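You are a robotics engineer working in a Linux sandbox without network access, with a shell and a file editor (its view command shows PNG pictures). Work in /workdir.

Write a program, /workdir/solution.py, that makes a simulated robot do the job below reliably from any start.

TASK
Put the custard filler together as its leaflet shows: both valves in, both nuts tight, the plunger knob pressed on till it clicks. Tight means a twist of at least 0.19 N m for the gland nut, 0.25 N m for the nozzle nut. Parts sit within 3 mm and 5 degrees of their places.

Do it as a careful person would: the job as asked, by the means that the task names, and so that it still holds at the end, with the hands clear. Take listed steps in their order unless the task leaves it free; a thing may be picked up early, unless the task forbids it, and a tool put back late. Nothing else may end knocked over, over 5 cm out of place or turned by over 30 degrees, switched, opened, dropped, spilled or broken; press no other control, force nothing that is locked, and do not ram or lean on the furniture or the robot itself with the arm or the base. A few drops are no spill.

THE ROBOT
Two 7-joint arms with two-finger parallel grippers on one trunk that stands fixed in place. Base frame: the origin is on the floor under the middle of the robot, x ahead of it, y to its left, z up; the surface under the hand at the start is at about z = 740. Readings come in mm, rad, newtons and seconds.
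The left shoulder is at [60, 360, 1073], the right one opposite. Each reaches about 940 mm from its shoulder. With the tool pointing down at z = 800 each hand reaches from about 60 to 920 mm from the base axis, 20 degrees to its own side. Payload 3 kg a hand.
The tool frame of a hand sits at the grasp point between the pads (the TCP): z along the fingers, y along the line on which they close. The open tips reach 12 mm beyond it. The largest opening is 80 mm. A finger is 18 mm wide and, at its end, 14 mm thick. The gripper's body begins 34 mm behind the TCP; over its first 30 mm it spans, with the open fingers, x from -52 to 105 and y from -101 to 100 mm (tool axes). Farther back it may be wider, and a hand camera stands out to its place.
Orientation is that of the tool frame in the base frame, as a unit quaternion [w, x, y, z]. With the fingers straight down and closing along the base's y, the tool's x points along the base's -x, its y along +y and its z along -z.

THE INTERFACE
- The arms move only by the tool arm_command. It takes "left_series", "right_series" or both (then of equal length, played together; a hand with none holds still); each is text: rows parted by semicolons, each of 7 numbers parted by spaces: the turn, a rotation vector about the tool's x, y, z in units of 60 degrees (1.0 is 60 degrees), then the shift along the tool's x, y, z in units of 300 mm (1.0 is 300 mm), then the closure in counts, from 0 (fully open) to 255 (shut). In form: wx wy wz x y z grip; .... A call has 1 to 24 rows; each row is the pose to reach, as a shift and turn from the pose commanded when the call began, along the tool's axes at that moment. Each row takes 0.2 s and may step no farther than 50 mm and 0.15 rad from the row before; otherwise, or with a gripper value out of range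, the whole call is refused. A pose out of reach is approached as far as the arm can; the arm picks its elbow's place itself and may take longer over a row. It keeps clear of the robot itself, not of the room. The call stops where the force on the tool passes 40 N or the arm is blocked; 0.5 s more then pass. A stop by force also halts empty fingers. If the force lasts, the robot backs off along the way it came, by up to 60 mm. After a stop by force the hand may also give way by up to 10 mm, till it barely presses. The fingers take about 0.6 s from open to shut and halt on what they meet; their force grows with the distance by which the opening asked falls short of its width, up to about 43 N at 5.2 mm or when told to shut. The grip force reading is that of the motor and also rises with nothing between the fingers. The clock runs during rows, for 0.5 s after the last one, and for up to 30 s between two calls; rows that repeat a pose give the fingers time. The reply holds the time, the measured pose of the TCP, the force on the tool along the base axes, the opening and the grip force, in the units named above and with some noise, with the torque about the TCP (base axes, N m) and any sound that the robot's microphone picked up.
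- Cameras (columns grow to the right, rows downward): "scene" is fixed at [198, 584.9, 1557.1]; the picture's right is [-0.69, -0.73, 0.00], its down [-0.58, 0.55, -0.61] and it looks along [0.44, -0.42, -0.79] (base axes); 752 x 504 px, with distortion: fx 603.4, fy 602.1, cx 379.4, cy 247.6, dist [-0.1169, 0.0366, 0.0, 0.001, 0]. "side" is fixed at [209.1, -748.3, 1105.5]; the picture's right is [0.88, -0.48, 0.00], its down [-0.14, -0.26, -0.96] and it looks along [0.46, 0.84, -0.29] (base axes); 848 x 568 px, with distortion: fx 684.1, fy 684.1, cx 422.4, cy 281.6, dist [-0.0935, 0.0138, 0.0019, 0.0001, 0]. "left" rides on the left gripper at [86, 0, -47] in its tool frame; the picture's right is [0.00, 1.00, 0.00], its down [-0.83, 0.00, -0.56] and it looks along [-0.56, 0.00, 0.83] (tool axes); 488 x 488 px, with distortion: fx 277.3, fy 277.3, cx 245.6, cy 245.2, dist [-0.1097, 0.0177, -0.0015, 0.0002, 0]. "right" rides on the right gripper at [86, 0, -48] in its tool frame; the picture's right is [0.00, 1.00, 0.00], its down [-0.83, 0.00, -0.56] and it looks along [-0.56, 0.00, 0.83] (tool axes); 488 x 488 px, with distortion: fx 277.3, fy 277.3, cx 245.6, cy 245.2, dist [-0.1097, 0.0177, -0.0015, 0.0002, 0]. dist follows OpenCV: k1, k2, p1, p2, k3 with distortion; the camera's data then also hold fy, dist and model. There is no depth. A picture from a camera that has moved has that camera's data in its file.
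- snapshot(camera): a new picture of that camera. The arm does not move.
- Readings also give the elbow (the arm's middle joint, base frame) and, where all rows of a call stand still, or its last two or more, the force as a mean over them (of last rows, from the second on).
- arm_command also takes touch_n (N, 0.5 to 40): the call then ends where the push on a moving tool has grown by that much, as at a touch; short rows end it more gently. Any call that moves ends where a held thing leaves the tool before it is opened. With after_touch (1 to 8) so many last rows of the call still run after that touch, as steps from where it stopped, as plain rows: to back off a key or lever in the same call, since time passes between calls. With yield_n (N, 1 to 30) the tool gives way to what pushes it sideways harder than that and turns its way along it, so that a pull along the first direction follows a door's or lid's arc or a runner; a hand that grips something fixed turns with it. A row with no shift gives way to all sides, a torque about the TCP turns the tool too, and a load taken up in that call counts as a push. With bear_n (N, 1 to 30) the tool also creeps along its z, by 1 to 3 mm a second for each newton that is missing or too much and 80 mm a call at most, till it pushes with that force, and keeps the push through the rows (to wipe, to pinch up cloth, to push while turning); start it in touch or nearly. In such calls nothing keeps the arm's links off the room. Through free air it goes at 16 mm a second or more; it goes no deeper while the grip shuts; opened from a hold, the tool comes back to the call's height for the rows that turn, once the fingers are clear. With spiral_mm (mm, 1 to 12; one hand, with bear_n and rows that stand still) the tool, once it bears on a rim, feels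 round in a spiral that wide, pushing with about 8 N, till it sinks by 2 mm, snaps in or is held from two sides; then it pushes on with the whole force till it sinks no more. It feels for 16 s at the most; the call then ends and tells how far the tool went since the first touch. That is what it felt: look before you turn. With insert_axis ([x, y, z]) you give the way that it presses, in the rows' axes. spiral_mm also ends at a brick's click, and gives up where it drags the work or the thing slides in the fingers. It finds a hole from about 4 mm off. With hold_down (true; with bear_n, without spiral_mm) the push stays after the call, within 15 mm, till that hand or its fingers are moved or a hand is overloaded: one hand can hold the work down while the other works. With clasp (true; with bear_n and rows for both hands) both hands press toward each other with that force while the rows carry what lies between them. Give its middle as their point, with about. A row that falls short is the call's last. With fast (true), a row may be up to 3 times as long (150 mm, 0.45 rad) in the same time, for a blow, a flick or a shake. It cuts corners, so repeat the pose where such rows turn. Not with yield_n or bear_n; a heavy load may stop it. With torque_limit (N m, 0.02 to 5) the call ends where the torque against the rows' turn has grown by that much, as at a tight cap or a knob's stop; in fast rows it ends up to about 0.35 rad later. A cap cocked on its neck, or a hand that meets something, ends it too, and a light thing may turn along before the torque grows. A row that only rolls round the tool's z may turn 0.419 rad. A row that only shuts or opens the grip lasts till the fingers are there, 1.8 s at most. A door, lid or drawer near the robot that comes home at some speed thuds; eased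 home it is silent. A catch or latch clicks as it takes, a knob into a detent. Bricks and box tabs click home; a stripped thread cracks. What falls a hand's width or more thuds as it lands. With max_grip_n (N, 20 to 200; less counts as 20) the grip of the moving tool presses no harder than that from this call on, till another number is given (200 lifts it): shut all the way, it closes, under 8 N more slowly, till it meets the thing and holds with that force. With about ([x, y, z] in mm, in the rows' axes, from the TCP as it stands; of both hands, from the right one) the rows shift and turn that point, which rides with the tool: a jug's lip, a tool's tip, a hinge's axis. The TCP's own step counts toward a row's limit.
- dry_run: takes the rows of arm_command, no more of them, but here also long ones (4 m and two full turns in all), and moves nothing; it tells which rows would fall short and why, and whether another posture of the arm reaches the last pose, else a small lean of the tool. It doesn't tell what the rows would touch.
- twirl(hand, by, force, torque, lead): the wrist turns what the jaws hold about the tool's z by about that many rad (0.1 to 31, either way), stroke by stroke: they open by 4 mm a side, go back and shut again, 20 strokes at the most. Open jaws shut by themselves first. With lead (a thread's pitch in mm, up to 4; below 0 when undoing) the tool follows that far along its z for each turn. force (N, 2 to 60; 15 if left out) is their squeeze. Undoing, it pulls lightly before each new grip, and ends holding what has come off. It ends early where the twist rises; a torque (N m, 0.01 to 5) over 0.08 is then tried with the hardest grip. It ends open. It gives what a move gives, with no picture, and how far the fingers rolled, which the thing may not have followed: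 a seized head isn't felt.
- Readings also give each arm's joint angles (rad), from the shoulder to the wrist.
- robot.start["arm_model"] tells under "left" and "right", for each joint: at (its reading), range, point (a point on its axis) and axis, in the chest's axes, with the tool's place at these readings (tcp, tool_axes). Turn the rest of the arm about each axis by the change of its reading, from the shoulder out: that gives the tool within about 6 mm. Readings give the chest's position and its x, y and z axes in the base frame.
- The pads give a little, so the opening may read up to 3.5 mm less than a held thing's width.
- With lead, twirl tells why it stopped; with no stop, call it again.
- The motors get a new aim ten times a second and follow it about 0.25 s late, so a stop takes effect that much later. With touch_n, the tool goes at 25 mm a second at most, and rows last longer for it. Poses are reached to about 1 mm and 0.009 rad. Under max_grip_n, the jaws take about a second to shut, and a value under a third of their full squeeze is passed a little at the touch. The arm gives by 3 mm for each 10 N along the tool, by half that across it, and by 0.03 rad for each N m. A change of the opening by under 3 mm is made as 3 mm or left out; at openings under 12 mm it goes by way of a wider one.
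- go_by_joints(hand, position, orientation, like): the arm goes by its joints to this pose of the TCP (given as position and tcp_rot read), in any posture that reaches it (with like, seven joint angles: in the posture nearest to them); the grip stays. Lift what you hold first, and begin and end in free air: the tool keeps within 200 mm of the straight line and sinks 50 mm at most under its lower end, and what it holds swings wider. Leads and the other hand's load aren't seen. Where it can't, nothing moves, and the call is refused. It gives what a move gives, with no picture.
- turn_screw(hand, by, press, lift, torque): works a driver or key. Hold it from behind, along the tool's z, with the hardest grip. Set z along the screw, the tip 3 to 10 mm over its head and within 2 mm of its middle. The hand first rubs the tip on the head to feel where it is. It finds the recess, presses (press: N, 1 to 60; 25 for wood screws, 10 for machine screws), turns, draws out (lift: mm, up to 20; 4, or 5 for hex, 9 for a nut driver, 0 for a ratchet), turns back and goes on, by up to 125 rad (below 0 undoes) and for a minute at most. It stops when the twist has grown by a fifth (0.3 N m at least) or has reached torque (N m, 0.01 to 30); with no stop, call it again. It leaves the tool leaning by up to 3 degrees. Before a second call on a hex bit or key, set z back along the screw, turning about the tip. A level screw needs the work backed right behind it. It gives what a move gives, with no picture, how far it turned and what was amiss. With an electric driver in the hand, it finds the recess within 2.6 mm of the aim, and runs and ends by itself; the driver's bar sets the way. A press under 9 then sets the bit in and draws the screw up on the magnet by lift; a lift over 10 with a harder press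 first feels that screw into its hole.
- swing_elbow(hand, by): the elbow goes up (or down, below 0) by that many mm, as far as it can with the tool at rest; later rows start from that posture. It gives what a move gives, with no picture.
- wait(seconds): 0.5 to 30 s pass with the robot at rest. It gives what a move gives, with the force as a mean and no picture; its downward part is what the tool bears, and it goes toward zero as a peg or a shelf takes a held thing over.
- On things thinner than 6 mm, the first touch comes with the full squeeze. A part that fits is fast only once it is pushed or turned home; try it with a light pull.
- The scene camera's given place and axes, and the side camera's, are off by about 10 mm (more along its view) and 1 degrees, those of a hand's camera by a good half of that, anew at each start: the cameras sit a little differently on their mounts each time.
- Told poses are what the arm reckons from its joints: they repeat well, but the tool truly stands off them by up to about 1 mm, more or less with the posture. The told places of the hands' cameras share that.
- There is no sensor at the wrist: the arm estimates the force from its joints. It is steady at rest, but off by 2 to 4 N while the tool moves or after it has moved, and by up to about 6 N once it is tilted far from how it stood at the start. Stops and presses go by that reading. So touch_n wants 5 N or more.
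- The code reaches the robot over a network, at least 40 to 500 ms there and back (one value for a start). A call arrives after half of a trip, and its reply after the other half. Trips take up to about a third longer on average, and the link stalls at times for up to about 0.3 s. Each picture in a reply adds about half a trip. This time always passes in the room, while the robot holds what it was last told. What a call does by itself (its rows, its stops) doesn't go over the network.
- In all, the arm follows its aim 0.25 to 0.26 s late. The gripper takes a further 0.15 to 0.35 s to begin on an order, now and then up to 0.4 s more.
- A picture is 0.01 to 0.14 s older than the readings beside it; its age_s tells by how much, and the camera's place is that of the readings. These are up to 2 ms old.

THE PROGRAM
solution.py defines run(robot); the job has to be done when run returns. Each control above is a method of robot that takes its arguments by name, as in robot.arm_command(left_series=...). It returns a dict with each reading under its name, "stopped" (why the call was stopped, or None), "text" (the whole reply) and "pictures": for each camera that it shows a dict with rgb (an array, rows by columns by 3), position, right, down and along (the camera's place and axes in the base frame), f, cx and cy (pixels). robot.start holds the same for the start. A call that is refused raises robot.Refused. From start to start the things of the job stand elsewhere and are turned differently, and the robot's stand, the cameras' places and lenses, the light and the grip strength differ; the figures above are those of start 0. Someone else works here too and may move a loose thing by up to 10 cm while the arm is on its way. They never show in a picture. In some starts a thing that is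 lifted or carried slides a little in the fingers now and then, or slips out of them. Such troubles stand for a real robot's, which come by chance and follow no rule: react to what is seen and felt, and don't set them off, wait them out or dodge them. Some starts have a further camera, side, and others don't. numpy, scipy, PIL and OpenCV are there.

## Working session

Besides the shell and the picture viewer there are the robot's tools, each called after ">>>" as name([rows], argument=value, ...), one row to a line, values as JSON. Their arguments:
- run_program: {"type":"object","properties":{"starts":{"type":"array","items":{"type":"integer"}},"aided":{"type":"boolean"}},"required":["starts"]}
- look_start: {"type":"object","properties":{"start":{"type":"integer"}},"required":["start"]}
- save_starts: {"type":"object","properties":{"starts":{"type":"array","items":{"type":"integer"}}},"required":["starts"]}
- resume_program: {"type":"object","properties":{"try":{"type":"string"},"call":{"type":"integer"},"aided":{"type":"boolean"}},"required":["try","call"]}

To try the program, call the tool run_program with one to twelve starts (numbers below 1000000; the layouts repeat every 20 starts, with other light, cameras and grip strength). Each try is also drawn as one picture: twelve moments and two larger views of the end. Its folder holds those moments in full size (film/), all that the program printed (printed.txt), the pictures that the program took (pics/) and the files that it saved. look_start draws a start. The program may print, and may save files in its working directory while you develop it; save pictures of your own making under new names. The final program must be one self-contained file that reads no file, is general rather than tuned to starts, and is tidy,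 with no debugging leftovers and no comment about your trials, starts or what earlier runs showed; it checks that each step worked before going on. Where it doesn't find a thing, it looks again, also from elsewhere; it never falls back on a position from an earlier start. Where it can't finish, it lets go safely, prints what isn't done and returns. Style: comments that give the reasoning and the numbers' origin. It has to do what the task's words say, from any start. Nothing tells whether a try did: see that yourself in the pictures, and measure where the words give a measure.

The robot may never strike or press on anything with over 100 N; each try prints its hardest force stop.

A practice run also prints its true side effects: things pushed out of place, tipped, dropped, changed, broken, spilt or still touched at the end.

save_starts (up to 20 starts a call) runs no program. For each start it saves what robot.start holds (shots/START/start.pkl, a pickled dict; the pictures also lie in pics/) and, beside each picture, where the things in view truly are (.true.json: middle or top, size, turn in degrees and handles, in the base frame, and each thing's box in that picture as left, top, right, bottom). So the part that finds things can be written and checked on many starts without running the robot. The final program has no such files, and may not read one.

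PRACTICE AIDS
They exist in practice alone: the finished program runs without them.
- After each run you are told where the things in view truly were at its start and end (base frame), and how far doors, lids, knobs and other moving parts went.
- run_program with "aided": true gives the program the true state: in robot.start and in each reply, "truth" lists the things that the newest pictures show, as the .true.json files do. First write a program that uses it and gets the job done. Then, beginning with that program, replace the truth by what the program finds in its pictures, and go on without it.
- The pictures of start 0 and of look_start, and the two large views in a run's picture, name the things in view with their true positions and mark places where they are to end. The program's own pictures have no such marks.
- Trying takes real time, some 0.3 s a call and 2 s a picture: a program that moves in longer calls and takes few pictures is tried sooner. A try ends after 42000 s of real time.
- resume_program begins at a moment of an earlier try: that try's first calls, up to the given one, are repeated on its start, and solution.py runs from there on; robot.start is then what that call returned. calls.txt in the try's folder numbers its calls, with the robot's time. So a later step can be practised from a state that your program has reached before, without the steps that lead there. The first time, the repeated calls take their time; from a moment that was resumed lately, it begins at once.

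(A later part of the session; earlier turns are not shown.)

```bash
cd /workdir && cat src/50_scene.py src/55_plan.py dev/debug.py dev/off.py dev/t11.py dev/t12.py
```

```text
# ---------------------------------------------------------------- the table and what is on it

BODY_MARGIN = 1.0  # the gripper's body is known less exactly than its fingertips
LEAST_GAP = 1.5
FAR_GAP = 30.0  # gaps are not measured beyond this
MOVED_BY = 100.0  # how far someone may shift a thing unseen
CLOTH_HEIGHT = 55.0  # of a crumpled napkin; taken for anything unknown that covers the table


def box_gaps(frames, boxes, points):
    """For each tool pose, the least distance between the tool's boxes and some points."""
    frames, boxes = frames.astype(np.float32), boxes.astype(np.float32)
    local = (points.astype(np.float32) - frames[:, None, :3, 3]) @ frames[:, :3, :3]
    low, high = boxes[:, 0].min(0) - FAR_GAP, boxes[:, 1].max(0) + FAR_GAP
    which, index = np.nonzero((local[..., 2] < high[2]) & (local[..., 0] > low[0]) & (np.abs(local[..., 1]) < high[1]))
    near, gaps = local[which, index].T.copy(), np.full(len(frames), FAR_GAP ** 2, np.float32)
    squares = [sum(np.maximum(np.maximum(a - p, p - b), 0) ** 2 for p, a, b in zip(near, *bounds)) for bounds in boxes]
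    np.minimum.at(gaps, which, np.min(squares, axis=0))
    return np.sqrt(gaps)


class Scene:
    def __init__(self, views, cameras):
        self.base = find_base(views, cameras=cameras)
        self.leaflet = find_leaflet(views, [self.base])
        self.furniture = [self.leaflet, *find_boards(views, [self.base, self.leaflet])]
        self.top, self.covered = find_table(views)
        self.parts, self.mounted = [], []
        x, y, z = np.moveaxis(within(self.leaflet.pose, PLAN + UP * TABLE), -1, 0)
        known = (np.abs(x) < 290) & (z < 30) | (np.abs(within(self.base.pose, PLAN)[..., :2]) < (170, 110)).all(2)
        cloth = cv2.erode(self.covered & cv2.erode(self.top, disc(20)) & ~known, disc(16))[::2, ::2]
        self.cloth = PLAN[::2, ::2][cloth > 0] + UP * (TABLE + CLOTH_HEIGHT)
        self.area = cv2.dilate(self.top, disc(8)) * (1 - 0.75 * self.covered)

    def things(self, *without):
        return [t for t in (self.base, *self.furniture, *self.parts) if t not in without and not t.lost]

    def ground(self, points, margin=0.0):
        """The height of the table or board under each point."""
        boards = [(np.abs(within(t.pose, points)[..., :2]) < BOARD_HALF + margin).all(-1)
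                  for t in self.furniture if t.shape is BOARD]
        return TABLE + BOARD.height * np.any(boards, axis=0)

    def obstacles(self, place, reach, *without):
        """Points on all that stands within reach of a place."""
        points = np.vstack([self.cloth] + [carry(t.pose, t.shape.cloud) for t in self.things(*without)])
        return points[np.linalg.norm(points[:, :2] - place[:2], axis=1) < reach]

    def gaps(self, frames, boxes, obstacles):
        """How far the hand stays from the obstacles and the table at each pose."""
        tips = corners(boxes) @ frames[:, :3, :3].swapaxes(1, 2)
        tips += frames[:, None, :3, 3]
        gaps = np.minimum((tips[..., 2] - self.ground(tips, 2)).min(1), FAR_GAP)
        near = gaps > 0
        if near.any():
            obstacles = obstacles[obstacles[:, 2] > tips[near, :, 2].min() - FAR_GAP]
            gaps[near] = np.minimum(gaps[near], box_gaps(frames[near], boxes, obstacles))
        return gaps

    def strain(self, arm, frames, *without):
        """The arm's strain at each pose; infinite also where the wrist or forearm would touch."""
        joints, strain = arm.kinematics.solve(frames)
        centres, radii = arm.kinematics.balls(joints)
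        tall = self.obstacles(frames[0, :3, 3], np.inf, *without)
        gaps = cKDTree(tall[tall[:, 2] > TABLE + 25][::3]).query(centres, distance_upper_bound=100)[0]
        gaps = np.minimum(gaps, centres[..., 2] - TABLE - BOARD.height) - radii
        return np.where(gaps.min(1) > 5, strain, np.inf)

    def passable(self, arm, path):
        """Whether a path clears everything, also if someone has shifted one of the tall things."""
        boxes = arm.boxes()
        tips = corners(boxes) @ path[:, :3, :3].swapaxes(1, 2) + path[:, None, :3, 3]
        for thing in self.things(arm.load, *self.furniture):
            near = np.linalg.norm(tips[..., :2] - thing.middle[:2], axis=2) < thing.shape.size + MOVED_BY
            if (near & (tips[..., 2] < carry(thing.pose, thing.shape.cloud)[:, 2].max() + 12)).any():
                return False
        return self.gaps(path, boxes, self.obstacles(path[0, :3, 3], np.inf, arm.load)).min() > 20

    def move(self, thing, frame):
        """Note a thing's new pose. What is mounted on the base goes with it."""
        for part in self.mounted if thing is self.base else ():
            part.pose = frame @ inverse(thing.pose) @ part.pose
        thing.pose = frame

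    @contextlib.contextmanager
    def supposing(self, thing, frame):
        before, thing.pose = thing.pose, frame
        yield
        thing.pose = before

    def free_spots(self, near, count=2):
        """Places on bare, level wood with the most room round them, close to a given one."""
        taken = self.covered | (self.top == 0)
        points = np.vstack([carry(t.pose, t.shape.cloud) for t in self.things()])
        cells = ((points[:, :2] - PLAN[0, 0, :2]) / CELL).round().astype(int)
        taken[tuple(cells[((cells >= 0) & (cells < taken.shape)).all(1)].T)] = 1
        room = cv2.distanceTransform(np.uint8(taken == 0), cv2.DIST_L2, 5) * CELL
        merit = np.minimum(room, 90) - 0.12 * np.linalg.norm(PLAN[..., :2] - near, axis=2)
        places = [PLAN[cell] for cell in peaks(merit, 120, count)]
        return [place + UP * self.ground(place) for place in places]


# ---------------------------------------------------------------- grasps

# Where each part can be gripped: from and to what height, and the diameter there.
GRIPS = {VALVE: [(9, 33, 11.5)], NOZZLE: [(52, 77, 8.2), (10.5, 25, 23.4)], NOZZLE_NUT: [(0.5, 16.5, 46.4)],
         PLUNGER: [(68, 99, 11.7), (20, 50, 11.7), (3, 18, 25.8)], GLAND_NUT: [(0.5, 16.5, 46.2)], COLLAR: [(0.5, 14.5, 24.6)],
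         KNOB: [(18, 28, 43.1)], HOPPER: [(100, 131, 57.8)], LID: [(11.5, 27.5, 19.3)]}
LEANS = np.r_[0, np.outer((10, 20, 30, 40, 50, 58, 66, 74, 90, 105, 120, 135, 160), (-1, 1)).ravel(), 180] * DEG
PAD_MIDDLE, PAD_HALF = np.array([0, 0, 2.0]), np.array([9.0, 10.0])
PICK_PLAY, RELEASE_PLAY = (16.0, 9.0), 8.0  # how much wider than the part the fingers open

Grasp = collections.namedtuple("Grasp", "cost lean pose width")  # pose: of the tool in the part's frame
Plan = collections.namedtuple("Plan", "cost arm grasp frame opening")


def spins(step=15):
    return np.array([pose(axes=turn(UP * angle * DEG)) for angle in np.arange(0, 360, step)])


def grip_pose(height, lean, across=0.0):
    """The tool in a part's frame, leaning against its axis, with the pads' middle at some height."""
    axes = tool_axes(0, lean)
    return pose((across, 0, height) - axes @ PAD_MIDDLE, axes)


@functools.cache
def grasps(shape, zone, lean, fine=1):
    """Ways to hold a part by one zone at one lean, with its axis between the pads; the best first."""
    low, high, width = zone
    ways = []
    heights = np.arange(high + 6, low - 4, -(high - low) / 7 / fine)
    for across, height in itertools.product(np.arange(-9, 9.1, 3 / fine), heights):
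        frame = grip_pose(height, lean, across)
        # The hold is the length of the line of contact, which counts less near a pad's border.
        contact = within(frame, UP * np.arange(low, high, 0.5)[:, None]) - PAD_MIDDLE
        hold = 0.5 * ramp((PAD_HALF - np.abs(contact[:, ::2])).min(1), 0, 4).sum()
        if hold > 3:
            ways.append(Grasp(12 / min(hold, 13) + 0.01 * abs(across) + 1.5 * min(abs(lean), 1), lean, frame, width))
    gaps = box_gaps(np.array([way.pose for way in ways]), hand_boxes(width + 4, BODY_MARGIN), shape.cloud)
    return sorted((way for way, gap in zip(ways, gaps) if gap >= LEAST_GAP), key=lambda way: way.cost)


def levelled(frame):
    """A part's pose, turned about its own axis so that its y is level."""
    across = unit(np.cross(UP, frame[:3, 2]) + (0, 1e-6, 0))
    return pose(frame[:3, 3], Rotation.from_matrix(
        np.column_stack([np.cross(across, frame[:3, 2]), across, frame[:3, 2]])).as_matrix())


def tightness(gaps):
    """The cost of passing close by something."""
    return np.where(gaps >= LEAST_GAP, 3 / np.maximum(gaps, LEAST_GAP) + ramp(gaps, 12, 0), np.inf)


class Site:
    """A pose at which a part is picked up or put down, with the costs of the hand's ways round it."""

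    def __init__(self, scene, arm, part, frame, drops=(0,)):
        self.scene, self.arm, self.part, self.drops = scene, arm, part, np.array(drops)
        self.frames = levelled(frame) @ spins()
        self.obstacles = scene.obstacles(carry(frame, part.shape.middle), 210, part)

    def strains(self, tools):
        """Costs for each of some tool poses in the part's frame and each spin, there and 100 mm higher."""
        frames = (self.frames @ np.array(tools)[:, None]).reshape(-1, 4, 4)
        costs = np.full(len(frames), np.inf)
        # The fingers have to point downward and close about level.
        usable = (frames[:, 2, 2] < -0.25) & (np.abs(frames[:, 2, 1]) < 0.5)
        if usable.any():
            low = frames[usable]
            strain = self.scene.strain(self.arm, np.vstack([low, shifted(low, UP * 100)]), self.part)
            costs[usable] = strain.reshape(2, -1).max(0) + 1 + low[:, 2, 2] + np.abs(low[:, 2, 1])
            costs[usable] += 0.05 * np.abs(wrap(tool_angles(low)[:, 0] - self.arm.kinematics.azimuth(low[:, :3, 3])))
        return costs.reshape(len(tools), -1)

    def best(self, tool, opening, strains):
        """The cost, tool pose and height of letting go for the best spin of one grasp."""
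        usable = np.isfinite(strains)
        frames = self.frames[usable] @ tool
        best = np.inf, None, None
        for drop in self.drops if usable.any() else ():
            gaps = self.scene.gaps(shifted(frames, UP * drop), hand_boxes(opening, BODY_MARGIN), self.obstacles)
            costs = strains[usable] + tightness(gaps) + 0.4 * drop
            if costs.min() < best[0]:
                best = costs.min(), frames[costs.argmin()], drop
            if gaps.max() > 4:
                break
        return best


def plan_transfer(scene, arms, part, target, drops=(0,)):
    """The best way for an arm to take a part from where it rests to a target pose, or None."""
    kinds = list(itertools.product(GRIPS[part.shape], LEANS))
    typical = [grip_pose((low + high) / 2, lean) for (low, high, _), lean in kinds]
    faces = [part.pose]
    if part.shape is COLLAR:  # it fits either way up
        faces.append(part.pose @ pose(UP * COLLAR.height, turn((math.pi, 0, 0))))
    options = []
    for arm, face in itertools.product(arms, faces):
        sites = Site(scene, arm, part, face), Site(scene, arm, part, target, drops)
        for kind, *strains in zip(kinds, *(site.strains(typical) for site in sites)):
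            least = sum(strain.min() for strain in strains)
            if np.isfinite(least):
                options += [(way.cost + least, way, sites, strains) for way in grasps(part.shape, *kind)]
    best = Plan(np.inf, None, None, None, None)
    for least, way, (source, goal), (picking, placing) in sorted(options, key=lambda option: option[0]):
        if least + 1 >= best.cost:
            break
        for penalty, play in enumerate(PICK_PLAY):
            cost, frame, _ = source.best(way.pose, way.width + play, picking)
            cost += way.cost + penalty
            if cost + placing.min() < best.cost:
                cost += goal.best(way.pose, way.width + RELEASE_PLAY, placing)[0]
                if cost < best.cost:
                    best = Plan(cost, source.arm, way, frame, way.width + play)
                break
    return best if best.arm else None


def plan_strokes(scene, arms, nut, seat):
    """The arm, the grasp, and the first angle and the span of the best stroke round a nut; or None.

    The nozzle's tip has to pass beside the palm, so the hand leans on its nut, and then the
    barrel leaves it as little as 10 degrees to turn in when it has to lean that way for reach.
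    """
    step = 2
    frames = seat @ spins(step)
    obstacles = scene.obstacles(seat[:3, 3], 170, nut)
    core = scene.obstacles(seat[:3, 3], 20, nut)  # stands the same way to the hand at any angle
    best = np.inf, None
    for lean in np.array([0, 10, -10, 20, -22, -26, -30, -36, -44]) * DEG:
        if 1.5 * abs(lean) + 3 > best[0]:
            break
        strains = [scene.strain(arm, frames @ grip_pose(12, lean), nut) for arm in arms]
        reached = np.isfinite(strains).any(0)
        for way in grasps(nut.shape, GRIPS[nut.shape][0], lean, 2) if reached.any() else ():
            boxes = hand_boxes(way.width + RELEASE_PLAY, BODY_MARGIN)
            if way.cost + 2 > best[0] or scene.gaps(frames[:1] @ way.pose, boxes, core)[0] < LEAST_GAP:
                continue
            gaps = np.zeros(len(frames))
            gaps[reached] = scene.gaps(frames[reached] @ way.pose, boxes, obstacles)
            for arm, strain in zip(arms, strains):
                costs = np.tile(strain + 0.5 * tightness(gaps), 2)
                for span in (8, 10, 12, 14, 18, 24, 32, 44, 60, 80, 104, 136):
                    worst = np.lib.stride_tricks.sliding_window_view(costs, span // step + 1).max(1)
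                    cost = way.cost + worst.min() + 120 / span
                    if cost < best[0]:
                        best = cost, (arm, way, (worst.argmin() * step + span) * DEG, span * DEG)
    return best[1]


# ================= development only
import pickle, time, traceback
np.set_printoptions(suppress=True, precision=1, linewidth=200)
LOG = open('log.txt', 'w', buffering=1)
RECORD = []
TRUE_NAMES = {'poppet valve': VALVE, 'pump plunger': PLUNGER, 'dose collar': COLLAR, 'filling nozzle': NOZZLE, 'custard hopper': HOPPER, 'hopper lid': LID,
              'gland nut': GLAND_NUT, 'plunger knob': KNOB, 'nozzle nut': NOZZLE_NUT, 'filler pump base': BASE}
KEY = {id(v): k for k, v in list(globals().items()) if isinstance(v, Shape)}
STATE = dict(job=None, truth=[], shot=0)
def log(*a):
    j = STATE['job']; print('%6.1f' % float(j.rig.reply['clock']), *a, file=LOG)
def tilt_of(f): return math.degrees(math.acos(np.clip(f[2, 2], -1, 1)))
def err(thing):
    c = [t for t in STATE['truth'] if TRUE_NAMES.get(t['name']) is thing.shape and 'centre' in t]
    if not c: return ''
    t = min(c, key=lambda t: np.linalg.norm(thing.middle - t['centre']))
    return 'err %s tilt %.1f/%s' % (thing.middle - t['centre'], tilt_of(thing.pose), t.get('tilt'))
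class Spy:
    def __init__(s, robot): s._r = robot; s.start = robot.start; s.Refused = robot.Refused; s.n = 0
    def __getattr__(s, name):
        f = getattr(s._r, name)
        def call(**k):
            r = f(**k); s.n += 1
            if 'truth' in r and name == 'snapshot': STATE['truth'] = r['truth']
            if name == 'arm_command':
                side = 'left' if 'left_series' in k else 'right'
                heard = [l for l in r['text'].splitlines() if l.startswith('heard')]
                if (r['stopped'] and 'torque' not in r['stopped']) or heard:
                    log('   call', s.n, side, (r['stopped'] or '').split(';')[0].replace('the force on the tool changed by as much as was asked','touch').replace('stopped in ','').replace(' (%s hand)' % side,''), heard or '', np.array(r[side + '_position']), 'F', np.array(r[side + '_contact_force']), 'w', r[side + '_width'])
            return r
        return call
def patch(cls, name):
    def deco(f):
        old = getattr(cls, name); setattr(cls, name, lambda *a, **k: f(old, *a, **k))
    return deco
@patch(Arm, 'look')
def _(old, arm):
    v = old(arm); j = STATE['job']; sc = j.scene; STATE['shot'] += 1; v.shot = STATE['shot']
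    enc = lambda t: (KEY[id(t.shape)], t.pose.copy(), t.lost)
    RECORD.append(dict(side=arm.side, told=v.told, focal=v.focal, centre=v.centre, lens=v.lens, tool=v.tool, width=v.width, mount=arm.camera.mount.copy(), truth=STATE['truth'],
                       png=cv2.imencode('.png', v.rgb)[1], things=[enc(t) for t in (sc.base, *sc.furniture, *sc.parts)] if sc else [], call=j.rig.robot.n,
                       load=sc.parts.index(arm.load) + 6 if arm.load else None))
    return v
@patch(Job, 'take_stock')
def _(old, j):
    old(j); log('stock cpu %.0f' % time.process_time(), ' '.join('%s %.2f' % (t.shape.name, t.match) for t in [j.scene.base] + j.scene.parts))
    d = j.scene; enc = lambda t: (KEY[id(t.shape)], t.pose)
    pickle.dump(dict(base=enc(d.base), furniture=[enc(t) for t in d.furniture], parts=[enc(t) for t in d.parts], top=d.top, covered=d.covered, cloth=d.cloth, area=d.area, mounts=[a.camera.mount for a in j.arms]), open('scene.pkl', 'wb'))
@patch(Job, 'follow')
def _(old, j, thing, view):
    b = thing.pose
    try: return old(j, thing, view)
    finally: log('  follow #%d' % view.shot, thing.shape.name, 'moved', thing.middle - carry(b, thing.shape.middle), 'share %.2f match %.2f' % (view.share(thing, j.scene.things(thing)), likeness(thing, [view], j.scene.things(thing))[0]), err(thing))
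@patch(Job, 'follow_load')
def _(old, j, arm, view):
    b = arm.held; r = old(j, arm, view); m = arm.load.shape.middle
    log('  load #%d' % view.shot, 'moved', carry(arm.held, m) - carry(b, m), 'turn %.1f' % (rotvec(arm.held[:3, :3] @ b[:3, :3].T)[1] / DEG), 'match %.2f' % arm.load.match, err(arm.load)); return r
@patch(Job, 'pick')
def _(old, j, part, plan):
    log('PICK', part.shape.name, 'call', j.rig.robot.n, plan.arm.side, 'lean %.0f cost %.1f' % (plan.grasp.lean / DEG, plan.cost), 'at', part.middle, 'tilt %.0f' % tilt_of(part.pose), 'tool', tool_angles(plan.frame) / DEG, 'grip', plan.grasp.pose[:3, 3])
    old(j, part, plan); log('  gripped width', plan.arm.width, 'force', plan.arm.read('finger_force'))
@patch(Job, 'let_go')
def _(old, j, arm, push, *a):
    log('  let go: foot', within(j.scene.base.pose, arm.load.pose[:3, 3]), 'push %.1f' % push, 'F', arm.read('contact_force')); return old(j, arm, push, *a)
for name in ('insert', 'set_down', 'press', 'screw', 'find_again', 'hand_over', 'check', 'inspect'):
    if hasattr(Job, name):
        @patch(Job, name)
        def _(old, j, *a, name=name):
            t = next((x for x in a if isinstance(x, Thing)), None)
            log(name.upper(), t.shape.name if t else '', 'call', j.rig.robot.n); r = old(j, *a)
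            if name == 'find_again': log('  found', t.middle, 'tilt %.0f' % tilt_of(t.pose), err(t))
            return r
Job.note = lambda j, *a: log('  ', *a)
_init = Job.__init__
def init(j, robot): _init(j, robot); STATE['job'] = j
Job.__init__ = init
_print = print
def print(*a, **k):
    if 'file' not in k: log('>>>', *a)
    if 'file' in k or not str(a[0]).startswith('Trying'): _print(*a, **k)
_run = run
def run(robot):
    try: _run(Spy(robot))
    except Exception: log(traceback.format_exc()); raise
    finally: log('end cpu %.0f' % time.process_time()); pickle.dump(RECORD, open('views.pkl', 'wb'))
import glob,pickle,time,sys
for f in sorted(glob.glob('/workdir/src/[0-6]*.py')): exec(compile(open(f).read(),f,'exec'))
np.set_printoptions(suppress=True,precision=2,linewidth=200)
cv2.setNumThreads(1)
NAMES={'poppet valve':VALVE,'pump plunger':PLUNGER,'dose collar':COLLAR,'filling nozzle':NOZZLE,'custard hopper':HOPPER,'hopper lid':LID,'gland nut':GLAND_NUT,'plunger knob':KNOB,'nozzle nut':NOZZLE_NUT,'filler pump base':BASE}
def load(s):
    d=pickle.load(open(f'/workdir/data/s{s}.pkl','rb')); cams={'left':Camera(),'right':Camera()}; views=[]
    for l in d['log']:
        p=dict(l['pic']); p['rgb']=cv2.imdecode(p['rgb'],1); v=View(cams[l['side']],p,l['pose'],l['width']); v.tag=l['tag']; v.side=l['side']; views.append(v)
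    T=[]
    for t in d['truth']:
        if 'size' in t and not any(u['name']==t['name'] and np.linalg.norm(np.subtract(u['centre'],t['centre']))<5 for u in T): T.append(t)
    return cams,views,T
def crop(v,things,others=(),size=380,pad=8,flip=True,dots=True):
    E=[v.edges(t,[o for o in others if o is not t]) for t in things]
    uv=np.vstack([e[1] for e in E]) if E else np.zeros((0,2))
    if not len(uv): return np.zeros((size,size,3),np.uint8)
    o=(uv.min(0)+uv.max(0))/2; half=max(np.ptp(uv,axis=0).max()/2+pad,20); k=size/2/half
    A=np.array([[-k,0,size/2+k*o[0]],[0,-k,size/2+k*o[1]]]); im=cv2.warpAffine(v.rgb[:,:,::-1].copy(),A,(size,size),flags=cv2.INTER_CUBIC)
    if dots:
      for p,w in zip(np.c_[uv,np.ones(len(uv))]@A.T,np.concatenate([e[3] for e in E])): cv2.circle(im,(int(p[0]*16),int(p[1]*16)),12,(255,255,0) if w>.6 else (255,0,255),-1,cv2.LINE_AA,4)
    return im
def sheet(ims,k=4,name='a'):
    ims=list(ims)
    while len(ims)%k: ims.append(ims[0]*0)
    cv2.imwrite(f'/workdir/pics/{name}.png',np.vstack([np.hstack(ims[i:i+k]) for i in range(0,len(ims),k)]))
# plan all steps on the cached scenes
exec(open('/workdir/dev/off.py').read())
class FakeRobot:
    def __init__(s,n): s.start=dict(arm_model=pickle.load(open(f'/workdir/data/s{n}.pkl','rb'))['model'],**{'chest position':[0,0,1073],'chest axes':np.eye(3)})
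def job_of(s):
    job=Job(FakeRobot(s)); d=pickle.load(open(f'/workdir/data/scene{s}.pkl','rb')); sc=job.scene=Scene.__new__(Scene)
    dec=lambda t:Thing(globals()[t[0]],t[1])
    sc.base=dec(d['base']); sc.furniture=[dec(t) for t in d['furniture']]; sc.leaflet=sc.furniture[0]; sc.parts=[dec(t) for t in d['parts']]; sc.mounted=[]
    for k in ('top','covered','cloth','area'): setattr(sc,k,d[k])
    return job
def plan_all(s):
    job=job_of(s); sc=job.scene; out=[]; t0=time.process_time()
    for step in STEPS:
        side=job.seat(step,0)[1,3]-sc.base.pose[1,3]
        part=max((p for p in sc.parts if p.shape is step.shape and p not in sc.mounted),key=lambda p:side*p.middle[1])
        tilt=round(math.acos(min(1,part.axis[2]))/DEG); w=(step.shape.name[:3] if step.shape is not NOZZLE_NUT else 'nut')+(f'^{tilt}' if tilt>4 else '')
        try:
            plan,rest=job.plan(part,step)
            if rest is not None: w+=f'[via {plan.arm.side[0]}{plan.grasp.lean/DEG:.0f} {rest[:2,3].round().astype(int).tolist()} z{rest[2,2]:.0f}]'; part.pose=rest; plan,rest=job.plan(part,step)
            arm=plan.arm; arm.load=part; arm.held=inverse(plan.grasp.pose); arm.load_width=plan.grasp.width-1
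            aim=job.aim(arm,job.seat(step,step.rest),step.drops); arm.load=None
            w+=f':{arm.side[0]}{plan.grasp.lean/DEG:.0f}'+(f'/c{plan.cost:.0f}' if plan.cost>4 else '')+('/NOAIM' if not aim else f'/d{aim[1]}' if aim[1] else '')
        except Trouble: w+=':FAIL'
        part.pose=job.seat(step,step.home); sc.mounted.append(part)
        if step.finish=='screw':
            p=plan_strokes(sc,job.arms,part,part.pose); w+='(NOSTROKE)' if p is None else f'({p[0].side[0]}{p[1].lean/DEG:.0f},{p[3]/DEG:.0f})'
        out.append(w)
    print(s,' '.join(out),'t%.0f'%(time.process_time()-t0),flush=True)
if __name__=='__main__':
    for s in map(int,sys.argv[1:]): plan_all(s)
exec(open('/workdir/dev/t11.py').read().split("if __name__")[0])
s=int(sys.argv[1]); job=job_of(s); sc=job.scene
part=[p for p in sc.parts if p.shape is globals()[sys.argv[2]] and p.axis[2]<.9][0]
print(part.pose[:3,3],part.axis, 'leaflet',sc.leaflet.pose[:3,3],sc.leaflet.pose[:3,0],within(sc.leaflet.pose,part.middle))
for arm in job.arms:
    site=Site(sc,arm,part,part.pose)
    S=site.strains([grip_pose(GRIPS[part.shape][0][1]-8,l) for l in LEANS]); S2=site.strains([grip_pose(GRIPS[part.shape][0][0]+8,l) for l in LEANS])
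    for l,st,st2 in zip(LEANS,S,S2):
        if np.isfinite(st).any() or np.isfinite(st2).any():
            r=[site.best(w.pose,w.width+9,np.minimum(st,st2))[0] for w in grasps(part.shape,l)]
            print(arm.side,round(l/DEG),np.nonzero(np.isfinite(st))[0],np.nonzero(np.isfinite(st2))[0],len(r),np.isfinite(r).sum(),min(r))
```

View /workdir/start0/pics/000_scene.png

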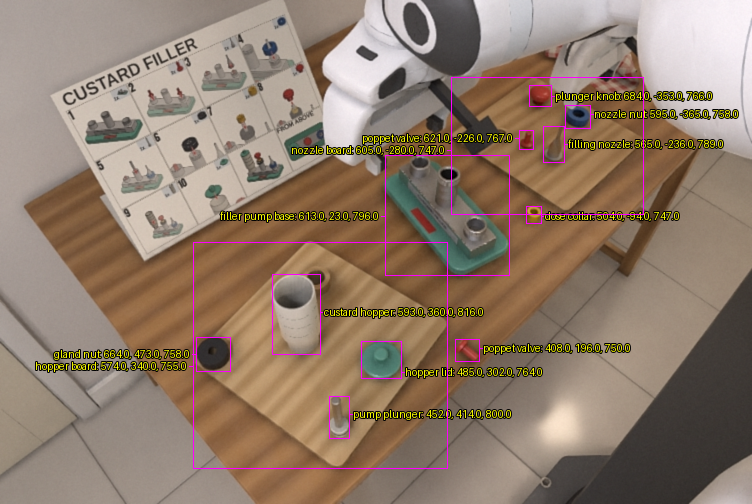

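```bash
cd /workdir && ls runs | tail -30 && ls runs/021_start204 && ls pics | head -50 && grep -n "SCREW" -A14 runs/021_start204/log.txt | cut -c1-200 | head -80
```

```text
010_start19
011_start19
012_start19
013_start17
014_start17
015_start1
016_start1
017_start100
017_start102
017_start103
017_start104
017_start105
017_start106
017_start107
017_start108
017_start109
017_start110
018_start101
018_start111
018_start112
018_start113
018_start114
018_start115
018_start116
018_start117
018_start118
018_start119
019_start0
020_start204
021_start204
calls.txt
film
film.png
log.txt
pics
printed.txt
scene.pkl
solution.py
views.pkl
a.png
c0.png
c1.png
g0.png
g1.png
leaf.png
ov0.png
ov1.png
ov2.png
s0.png
63: 394.9 SCREW nozzle nut call 222
64- 400.8   follow #37 base moved [ 0.3  0.1 -0. ] share 0.80 match 0.65 err [ 0.1 -0.7  0.3] tilt 0.1/0
65- 419.2    stroke 80 80 None 0.01
66- 431.4    stroke 161 80 None 0.01
67- 442.7    stroke 241 80 None -0.02
68- 454.2    stroke 321 80 None -0.11
69- 465.9    stroke 401 80 None -0.02
70- 477.3    stroke 480 80 None 0.11
71- 489.2    stroke 561 80 None 0.0
72- 500.1    stroke 641 80 None -0.03
73- 511.2    stroke 721 80 None 0.03
74- 522.5    stroke 801 80 None 0.14
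75- 534.6    stroke 882 80 None 0.0
76- 545.5    stroke 962 80 None 0.17
77- 556.6    stroke 1042 80 None -0.02
--
123: 881.7 SCREW gland nut call 480
124- 886.0   follow #50 base moved [ 0.2 -0.1 -0. ] share 0.65 match 0.56 err [-0.6 -0.8  0.2] tilt 0.0/0
125- 902.4    stroke 136 136 None 0.26
126- 917.3    stroke 272 136 None 0.03
127- 934.2    stroke 408 136 None 0.0
128- 950.3    stroke 544 136 None 0.03
129- 965.5    stroke 680 136 None 0.02
130- 981.0    stroke 815 135 None 0.05
131- 996.1    stroke 951 136 None 0.01
132-1011.1    stroke 1087 136 None 0.04
133-1028.3    stroke 1223 136 None -0.03
134-1045.0    stroke 1359 136 None 0.06
135-1060.8    stroke 1494 136 None -0.03
136-1068.2 PICK collar call 544 right lean 0 cost 4.1 at [ 621.5 -450.3  757.2] tilt 1 tool [-68.6   1.2   0. ] grip [ 0.   0.  18.5]
137-1081.0   follow #51 collar moved [-0.2 -0.1 -0. ] share 1.00 match 0.69 err [-0.6 -0.3  0.2] tilt 1.2/0
```

View /workdir/pics/leaf.png

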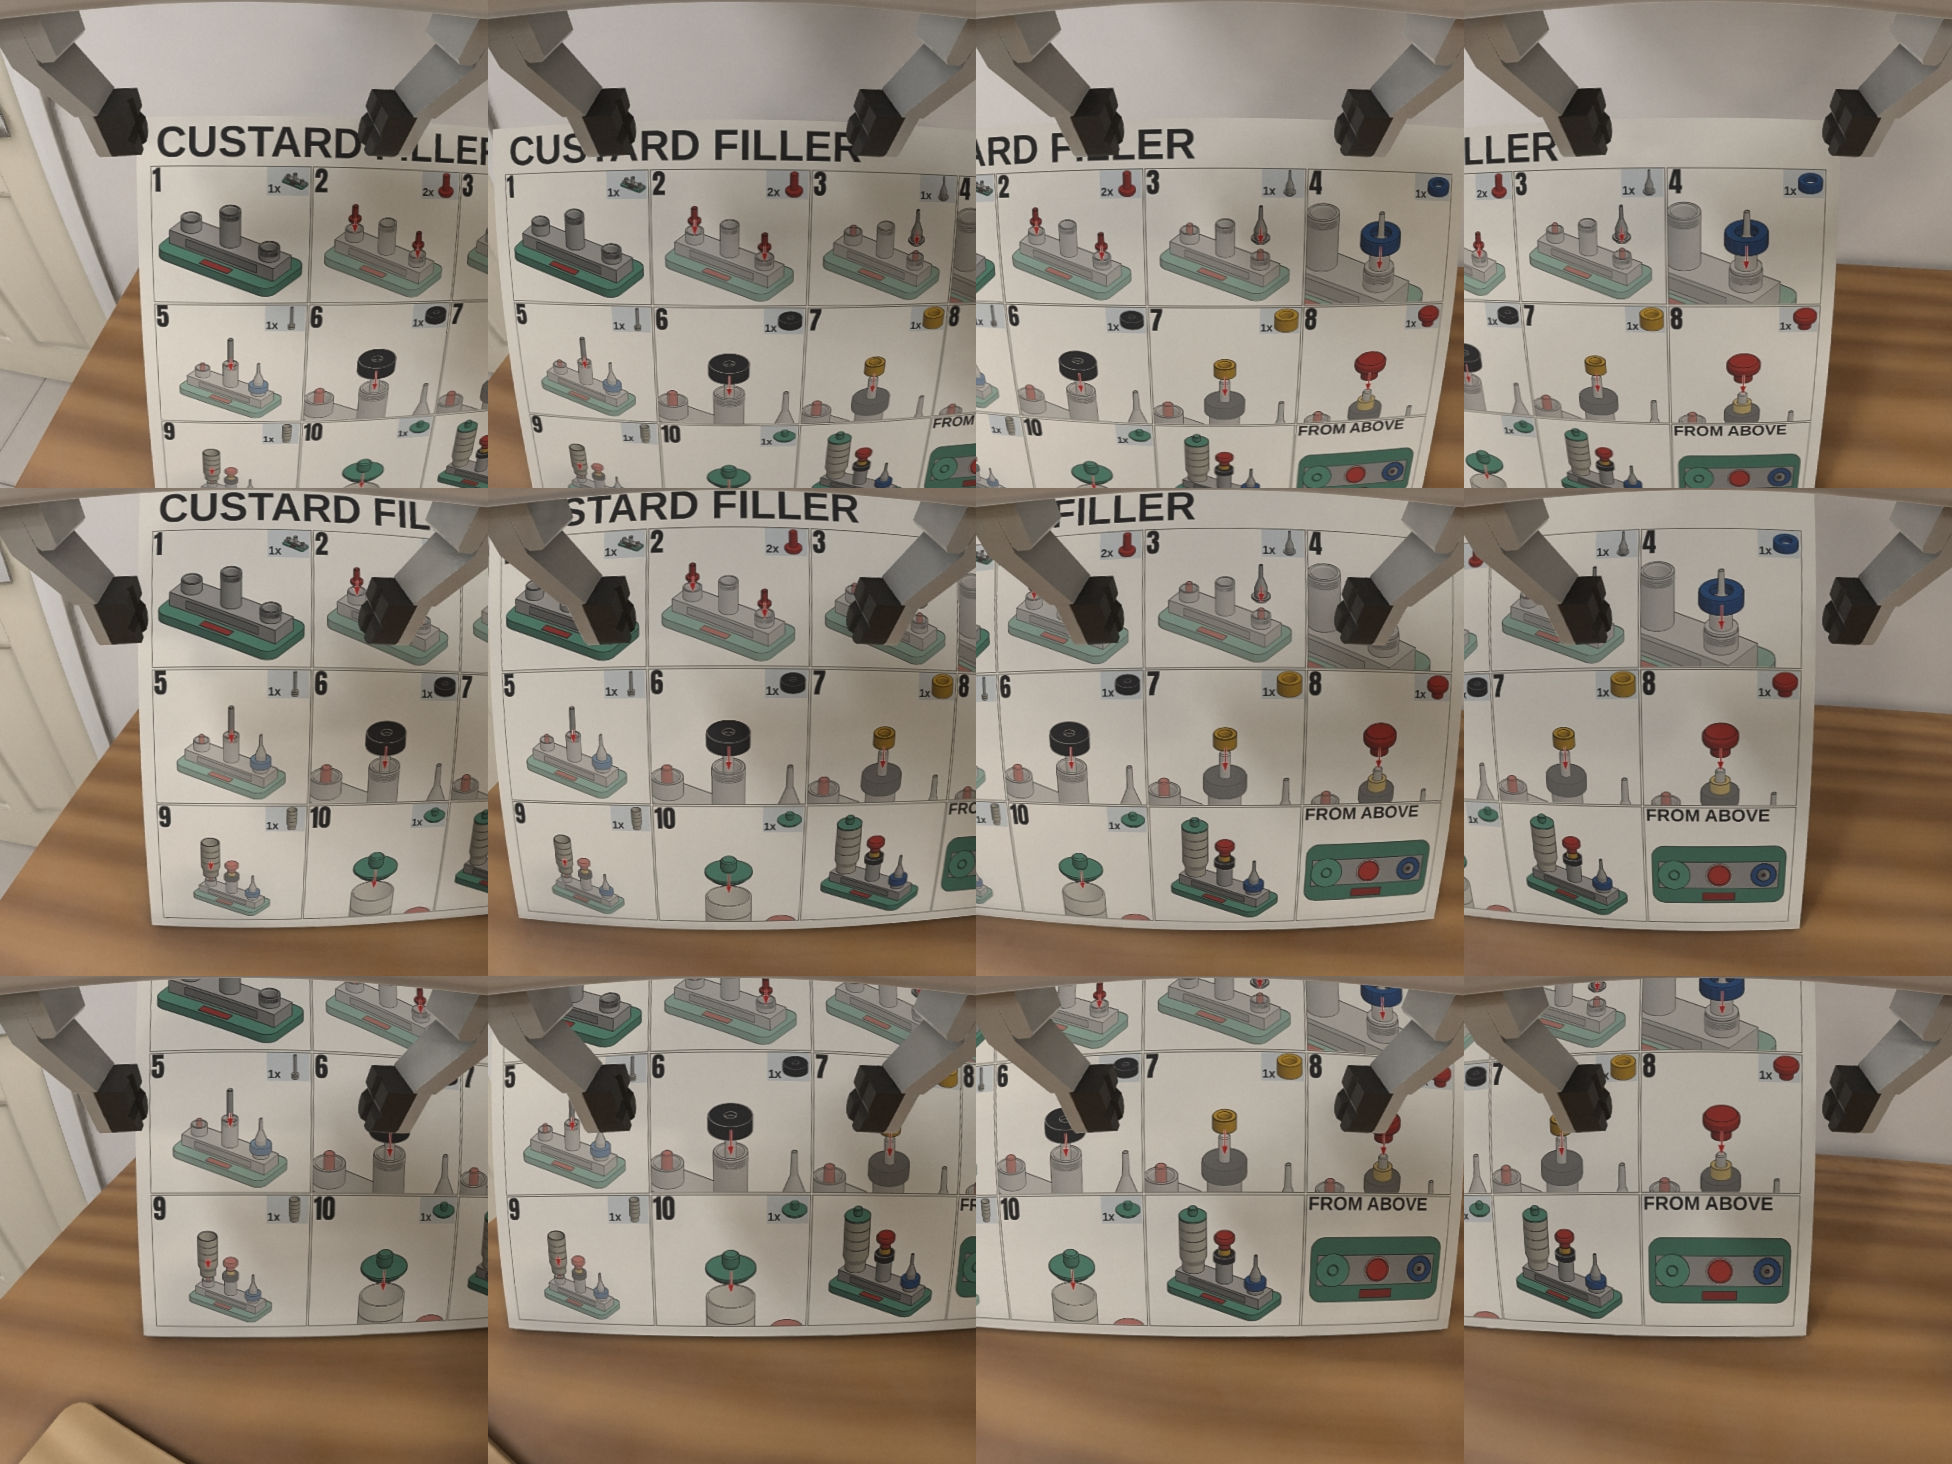

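```bash
cd /workdir && sed -n 76,125p runs/021_start204/log.txt | cut -c1-180; cat runs/021_start204/printed.txt | head -40; sed -n 476,495p runs/021_start204/calls.txt | cut -c1-220
```

```text
 545.5    stroke 962 80 None 0.17
 556.6    stroke 1042 80 None -0.02
 566.7    stroke 1088 46 stopped in row 8 (right hand): the torque grew by the amount asked; the commanded pose is now the measured one -0.5
 575.9    stroke 1091 4 stopped in row 2 (right hand): the torque grew by the amount asked; the commanded pose is now the measured one 0.03
 583.1    stroke 1099 8 stopped in row 3 (right hand): the torque grew by the amount asked; the commanded pose is now the measured one -0.33
 591.3    stroke 1110 11 stopped in row 4 (right hand): the torque grew by the amount asked; the commanded pose is now the measured one 0.36
 599.8    stroke 1125 15 stopped in row 4 (right hand): the torque grew by the amount asked; the commanded pose is now the measured one 0.1
 607.0    stroke 1128 3 stopped in row 2 (right hand): the torque grew by the amount asked; the commanded pose is now the measured one -0.43
 616.3    stroke 1168 40 stopped in row 8 (right hand): the torque grew by the amount asked; the commanded pose is now the measured one 0.15
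 624.2    stroke 1179 12 stopped in row 3 (right hand): the torque grew by the amount asked; the commanded pose is now the measured one -0.35
 632.3    stroke 1194 15 stopped in row 4 (right hand): the torque grew by the amount asked; the commanded pose is now the measured one -0.18
 639.5    stroke 1197 2 stopped in row 2 (right hand): the torque grew by the amount asked; the commanded pose is now the measured one 0.0
 646.9    stroke 1209 13 stopped in row 4 (right hand): the torque grew by the amount asked; the commanded pose is now the measured one 0.33
 654.4    stroke 1223 14 stopped in row 3 (right hand): the torque grew by the amount asked; the commanded pose is now the measured one -0.24
 661.8    stroke 1236 13 stopped in row 3 (right hand): the torque grew by the amount asked; the commanded pose is now the measured one -0.22
 669.3    stroke 1248 12 stopped in row 3 (right hand): the torque grew by the amount asked; the commanded pose is now the measured one -0.01
 677.0    stroke 1262 14 stopped in row 3 (right hand): the torque grew by the amount asked; the commanded pose is now the measured one -0.02
 684.4    stroke 1274 12 stopped in row 3 (right hand): the torque grew by the amount asked; the commanded pose is now the measured one 0.14
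 691.7    stroke 1286 12 stopped in row 3 (right hand): the torque grew by the amount asked; the commanded pose is now the measured one -0.39
 694.6    call 383 right row 12: the held thing left the tool  [597.3 -78.8 809.3] F [-0.5 -1.  -2. ] w 0.0
 702.6    stroke 1366 80 stopped in row 12 (right hand): the held thing left the tool; the commanded pose is now the measured one -0.02
 715.8    stroke 1446 80 None 0.16
 721.7 PICK plunger call 392 right lean 0 cost 1.2 at [433.5 295.1 790. ] tilt 0 tool [57.6 -0.4  0.1] grip [ 0.   0.  93.7]
 730.5   follow #38 plunger moved [ 0.2  0.  -0. ] share 1.00 match 0.61 err [-0.2  0.2 -0. ] tilt 0.3/0
 733.7   follow #39 plunger moved [-0.1 -0.  -0. ] share 1.00 match 0.59 err [-0.3  0.1 -0. ] tilt 0.2/0
 740.9   gripped width 11.5 force 30.5
 740.9 INSERT  call 404
 746.9   follow #40 base moved [0. 0. 0.] share 0.75 match 0.07 err [ 20.1 -25.7   0.3] tilt 0.1/0
 746.9 >>> Trying again: the base is not where it was.
 746.9 FIND_AGAIN base call 409
 778.5   found [584.4  41.2 796.2] tilt 0 err [0.4 0.2 0.2] tilt 0.1/0
 778.5 INSERT  call 430
 790.8   follow #44 base moved [-0.1  0.5  0. ] share 0.81 match 0.63 err [0.3 0.7 0.2] tilt 0.1/0
 790.8   load #44 moved [0.3 0.1 0. ] turn 0.2 match 0.64 err [ 0.3 -0.1  0.1] tilt 0.4/1
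 798.5   follow #45 base moved [-0.3 -0.3 -0. ] share 0.68 match 0.57 err [-0.   0.4  0.2] tilt 0.0/0
 798.5   load #45 moved [0.1 0.2 0. ] turn 0.0 match 0.61 err [-0.3 -0.4 -0.4] tilt 0.3/0
 814.7   let go: foot [-0.7  0.2 48.3] push 5.4 F [-0.5 -1.1  6.5]
 820.0 PICK gland nut call 448 left lean 0 cost 3.2 at [600.7 459.6 758.1] tilt 1 tool [54.4 -0.9 -0.5] grip [ 0.   0.  17.6]
 832.4   follow #46 gland nut moved [ 0.1  0.  -0. ] share 1.00 match 0.70 err [-0.2  0.6  0.1] tilt 1.0/0
 845.8   follow #47 gland nut moved [ 0.5 -0.6  0. ] share 1.00 match 0.61 err [0.3 0.  0.2] tilt 0.9/0
 854.2   gripped width 46.8 force 29.8
 854.2 INSERT  call 465
 860.9   follow #48 base moved [ 0.4 -0.3 -0. ] share 0.71 match 0.59 err [0.4 0.1 0.2] tilt 0.0/0
 860.9   load #48 moved [-0.  -0.1 -0.1] turn -0.1 match 0.61 err [-0.1 -0.2 -0.8] tilt 0.3/1
 863.6   follow #49 base moved [-0.1  0.1 -0. ] share 0.74 match 0.60 err [0.2 0.2 0.2] tilt 0.0/0
 863.6   load #49 moved [ 0.4 -0.   0. ] turn -0.2 match 0.62 err [-0.7 -0.6 -0.4] tilt 0.4/1
 876.5   let go: foot [ -0.1   0.2 107.4] push 5.7 F [-7.8 -1.3  6.7]
 881.7 SCREW gland nut call 480
 886.0   follow #50 base moved [ 0.2 -0.1 -0. ] share 0.65 match 0.56 err [-0.6 -0.8  0.2] tilt 0.0/0
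 902.4    stroke 136 136 None 0.26
Not finished: the lid could not be fitted.
476 872.9 s arm_command
477 876.5 s arm_command
478 877.4 s arm_command
479 879.6 s arm_command
480 881.7 s arm_command
481 882.1 s dry_run
482 883.2 s arm_command
483 883.5 s dry_run
484 886.0 s arm_command
485 886.2 s snapshot
486 890.4 s arm_command
487 891.5 s arm_command
488 892.7 s arm_command
489 894.4 s arm_command
490 899.3 s arm_command
491 900.6 s arm_command
492 902.4 s arm_command
493 907.3 s arm_command
494 909.0 s arm_command
495 913.8 s arm_command
```

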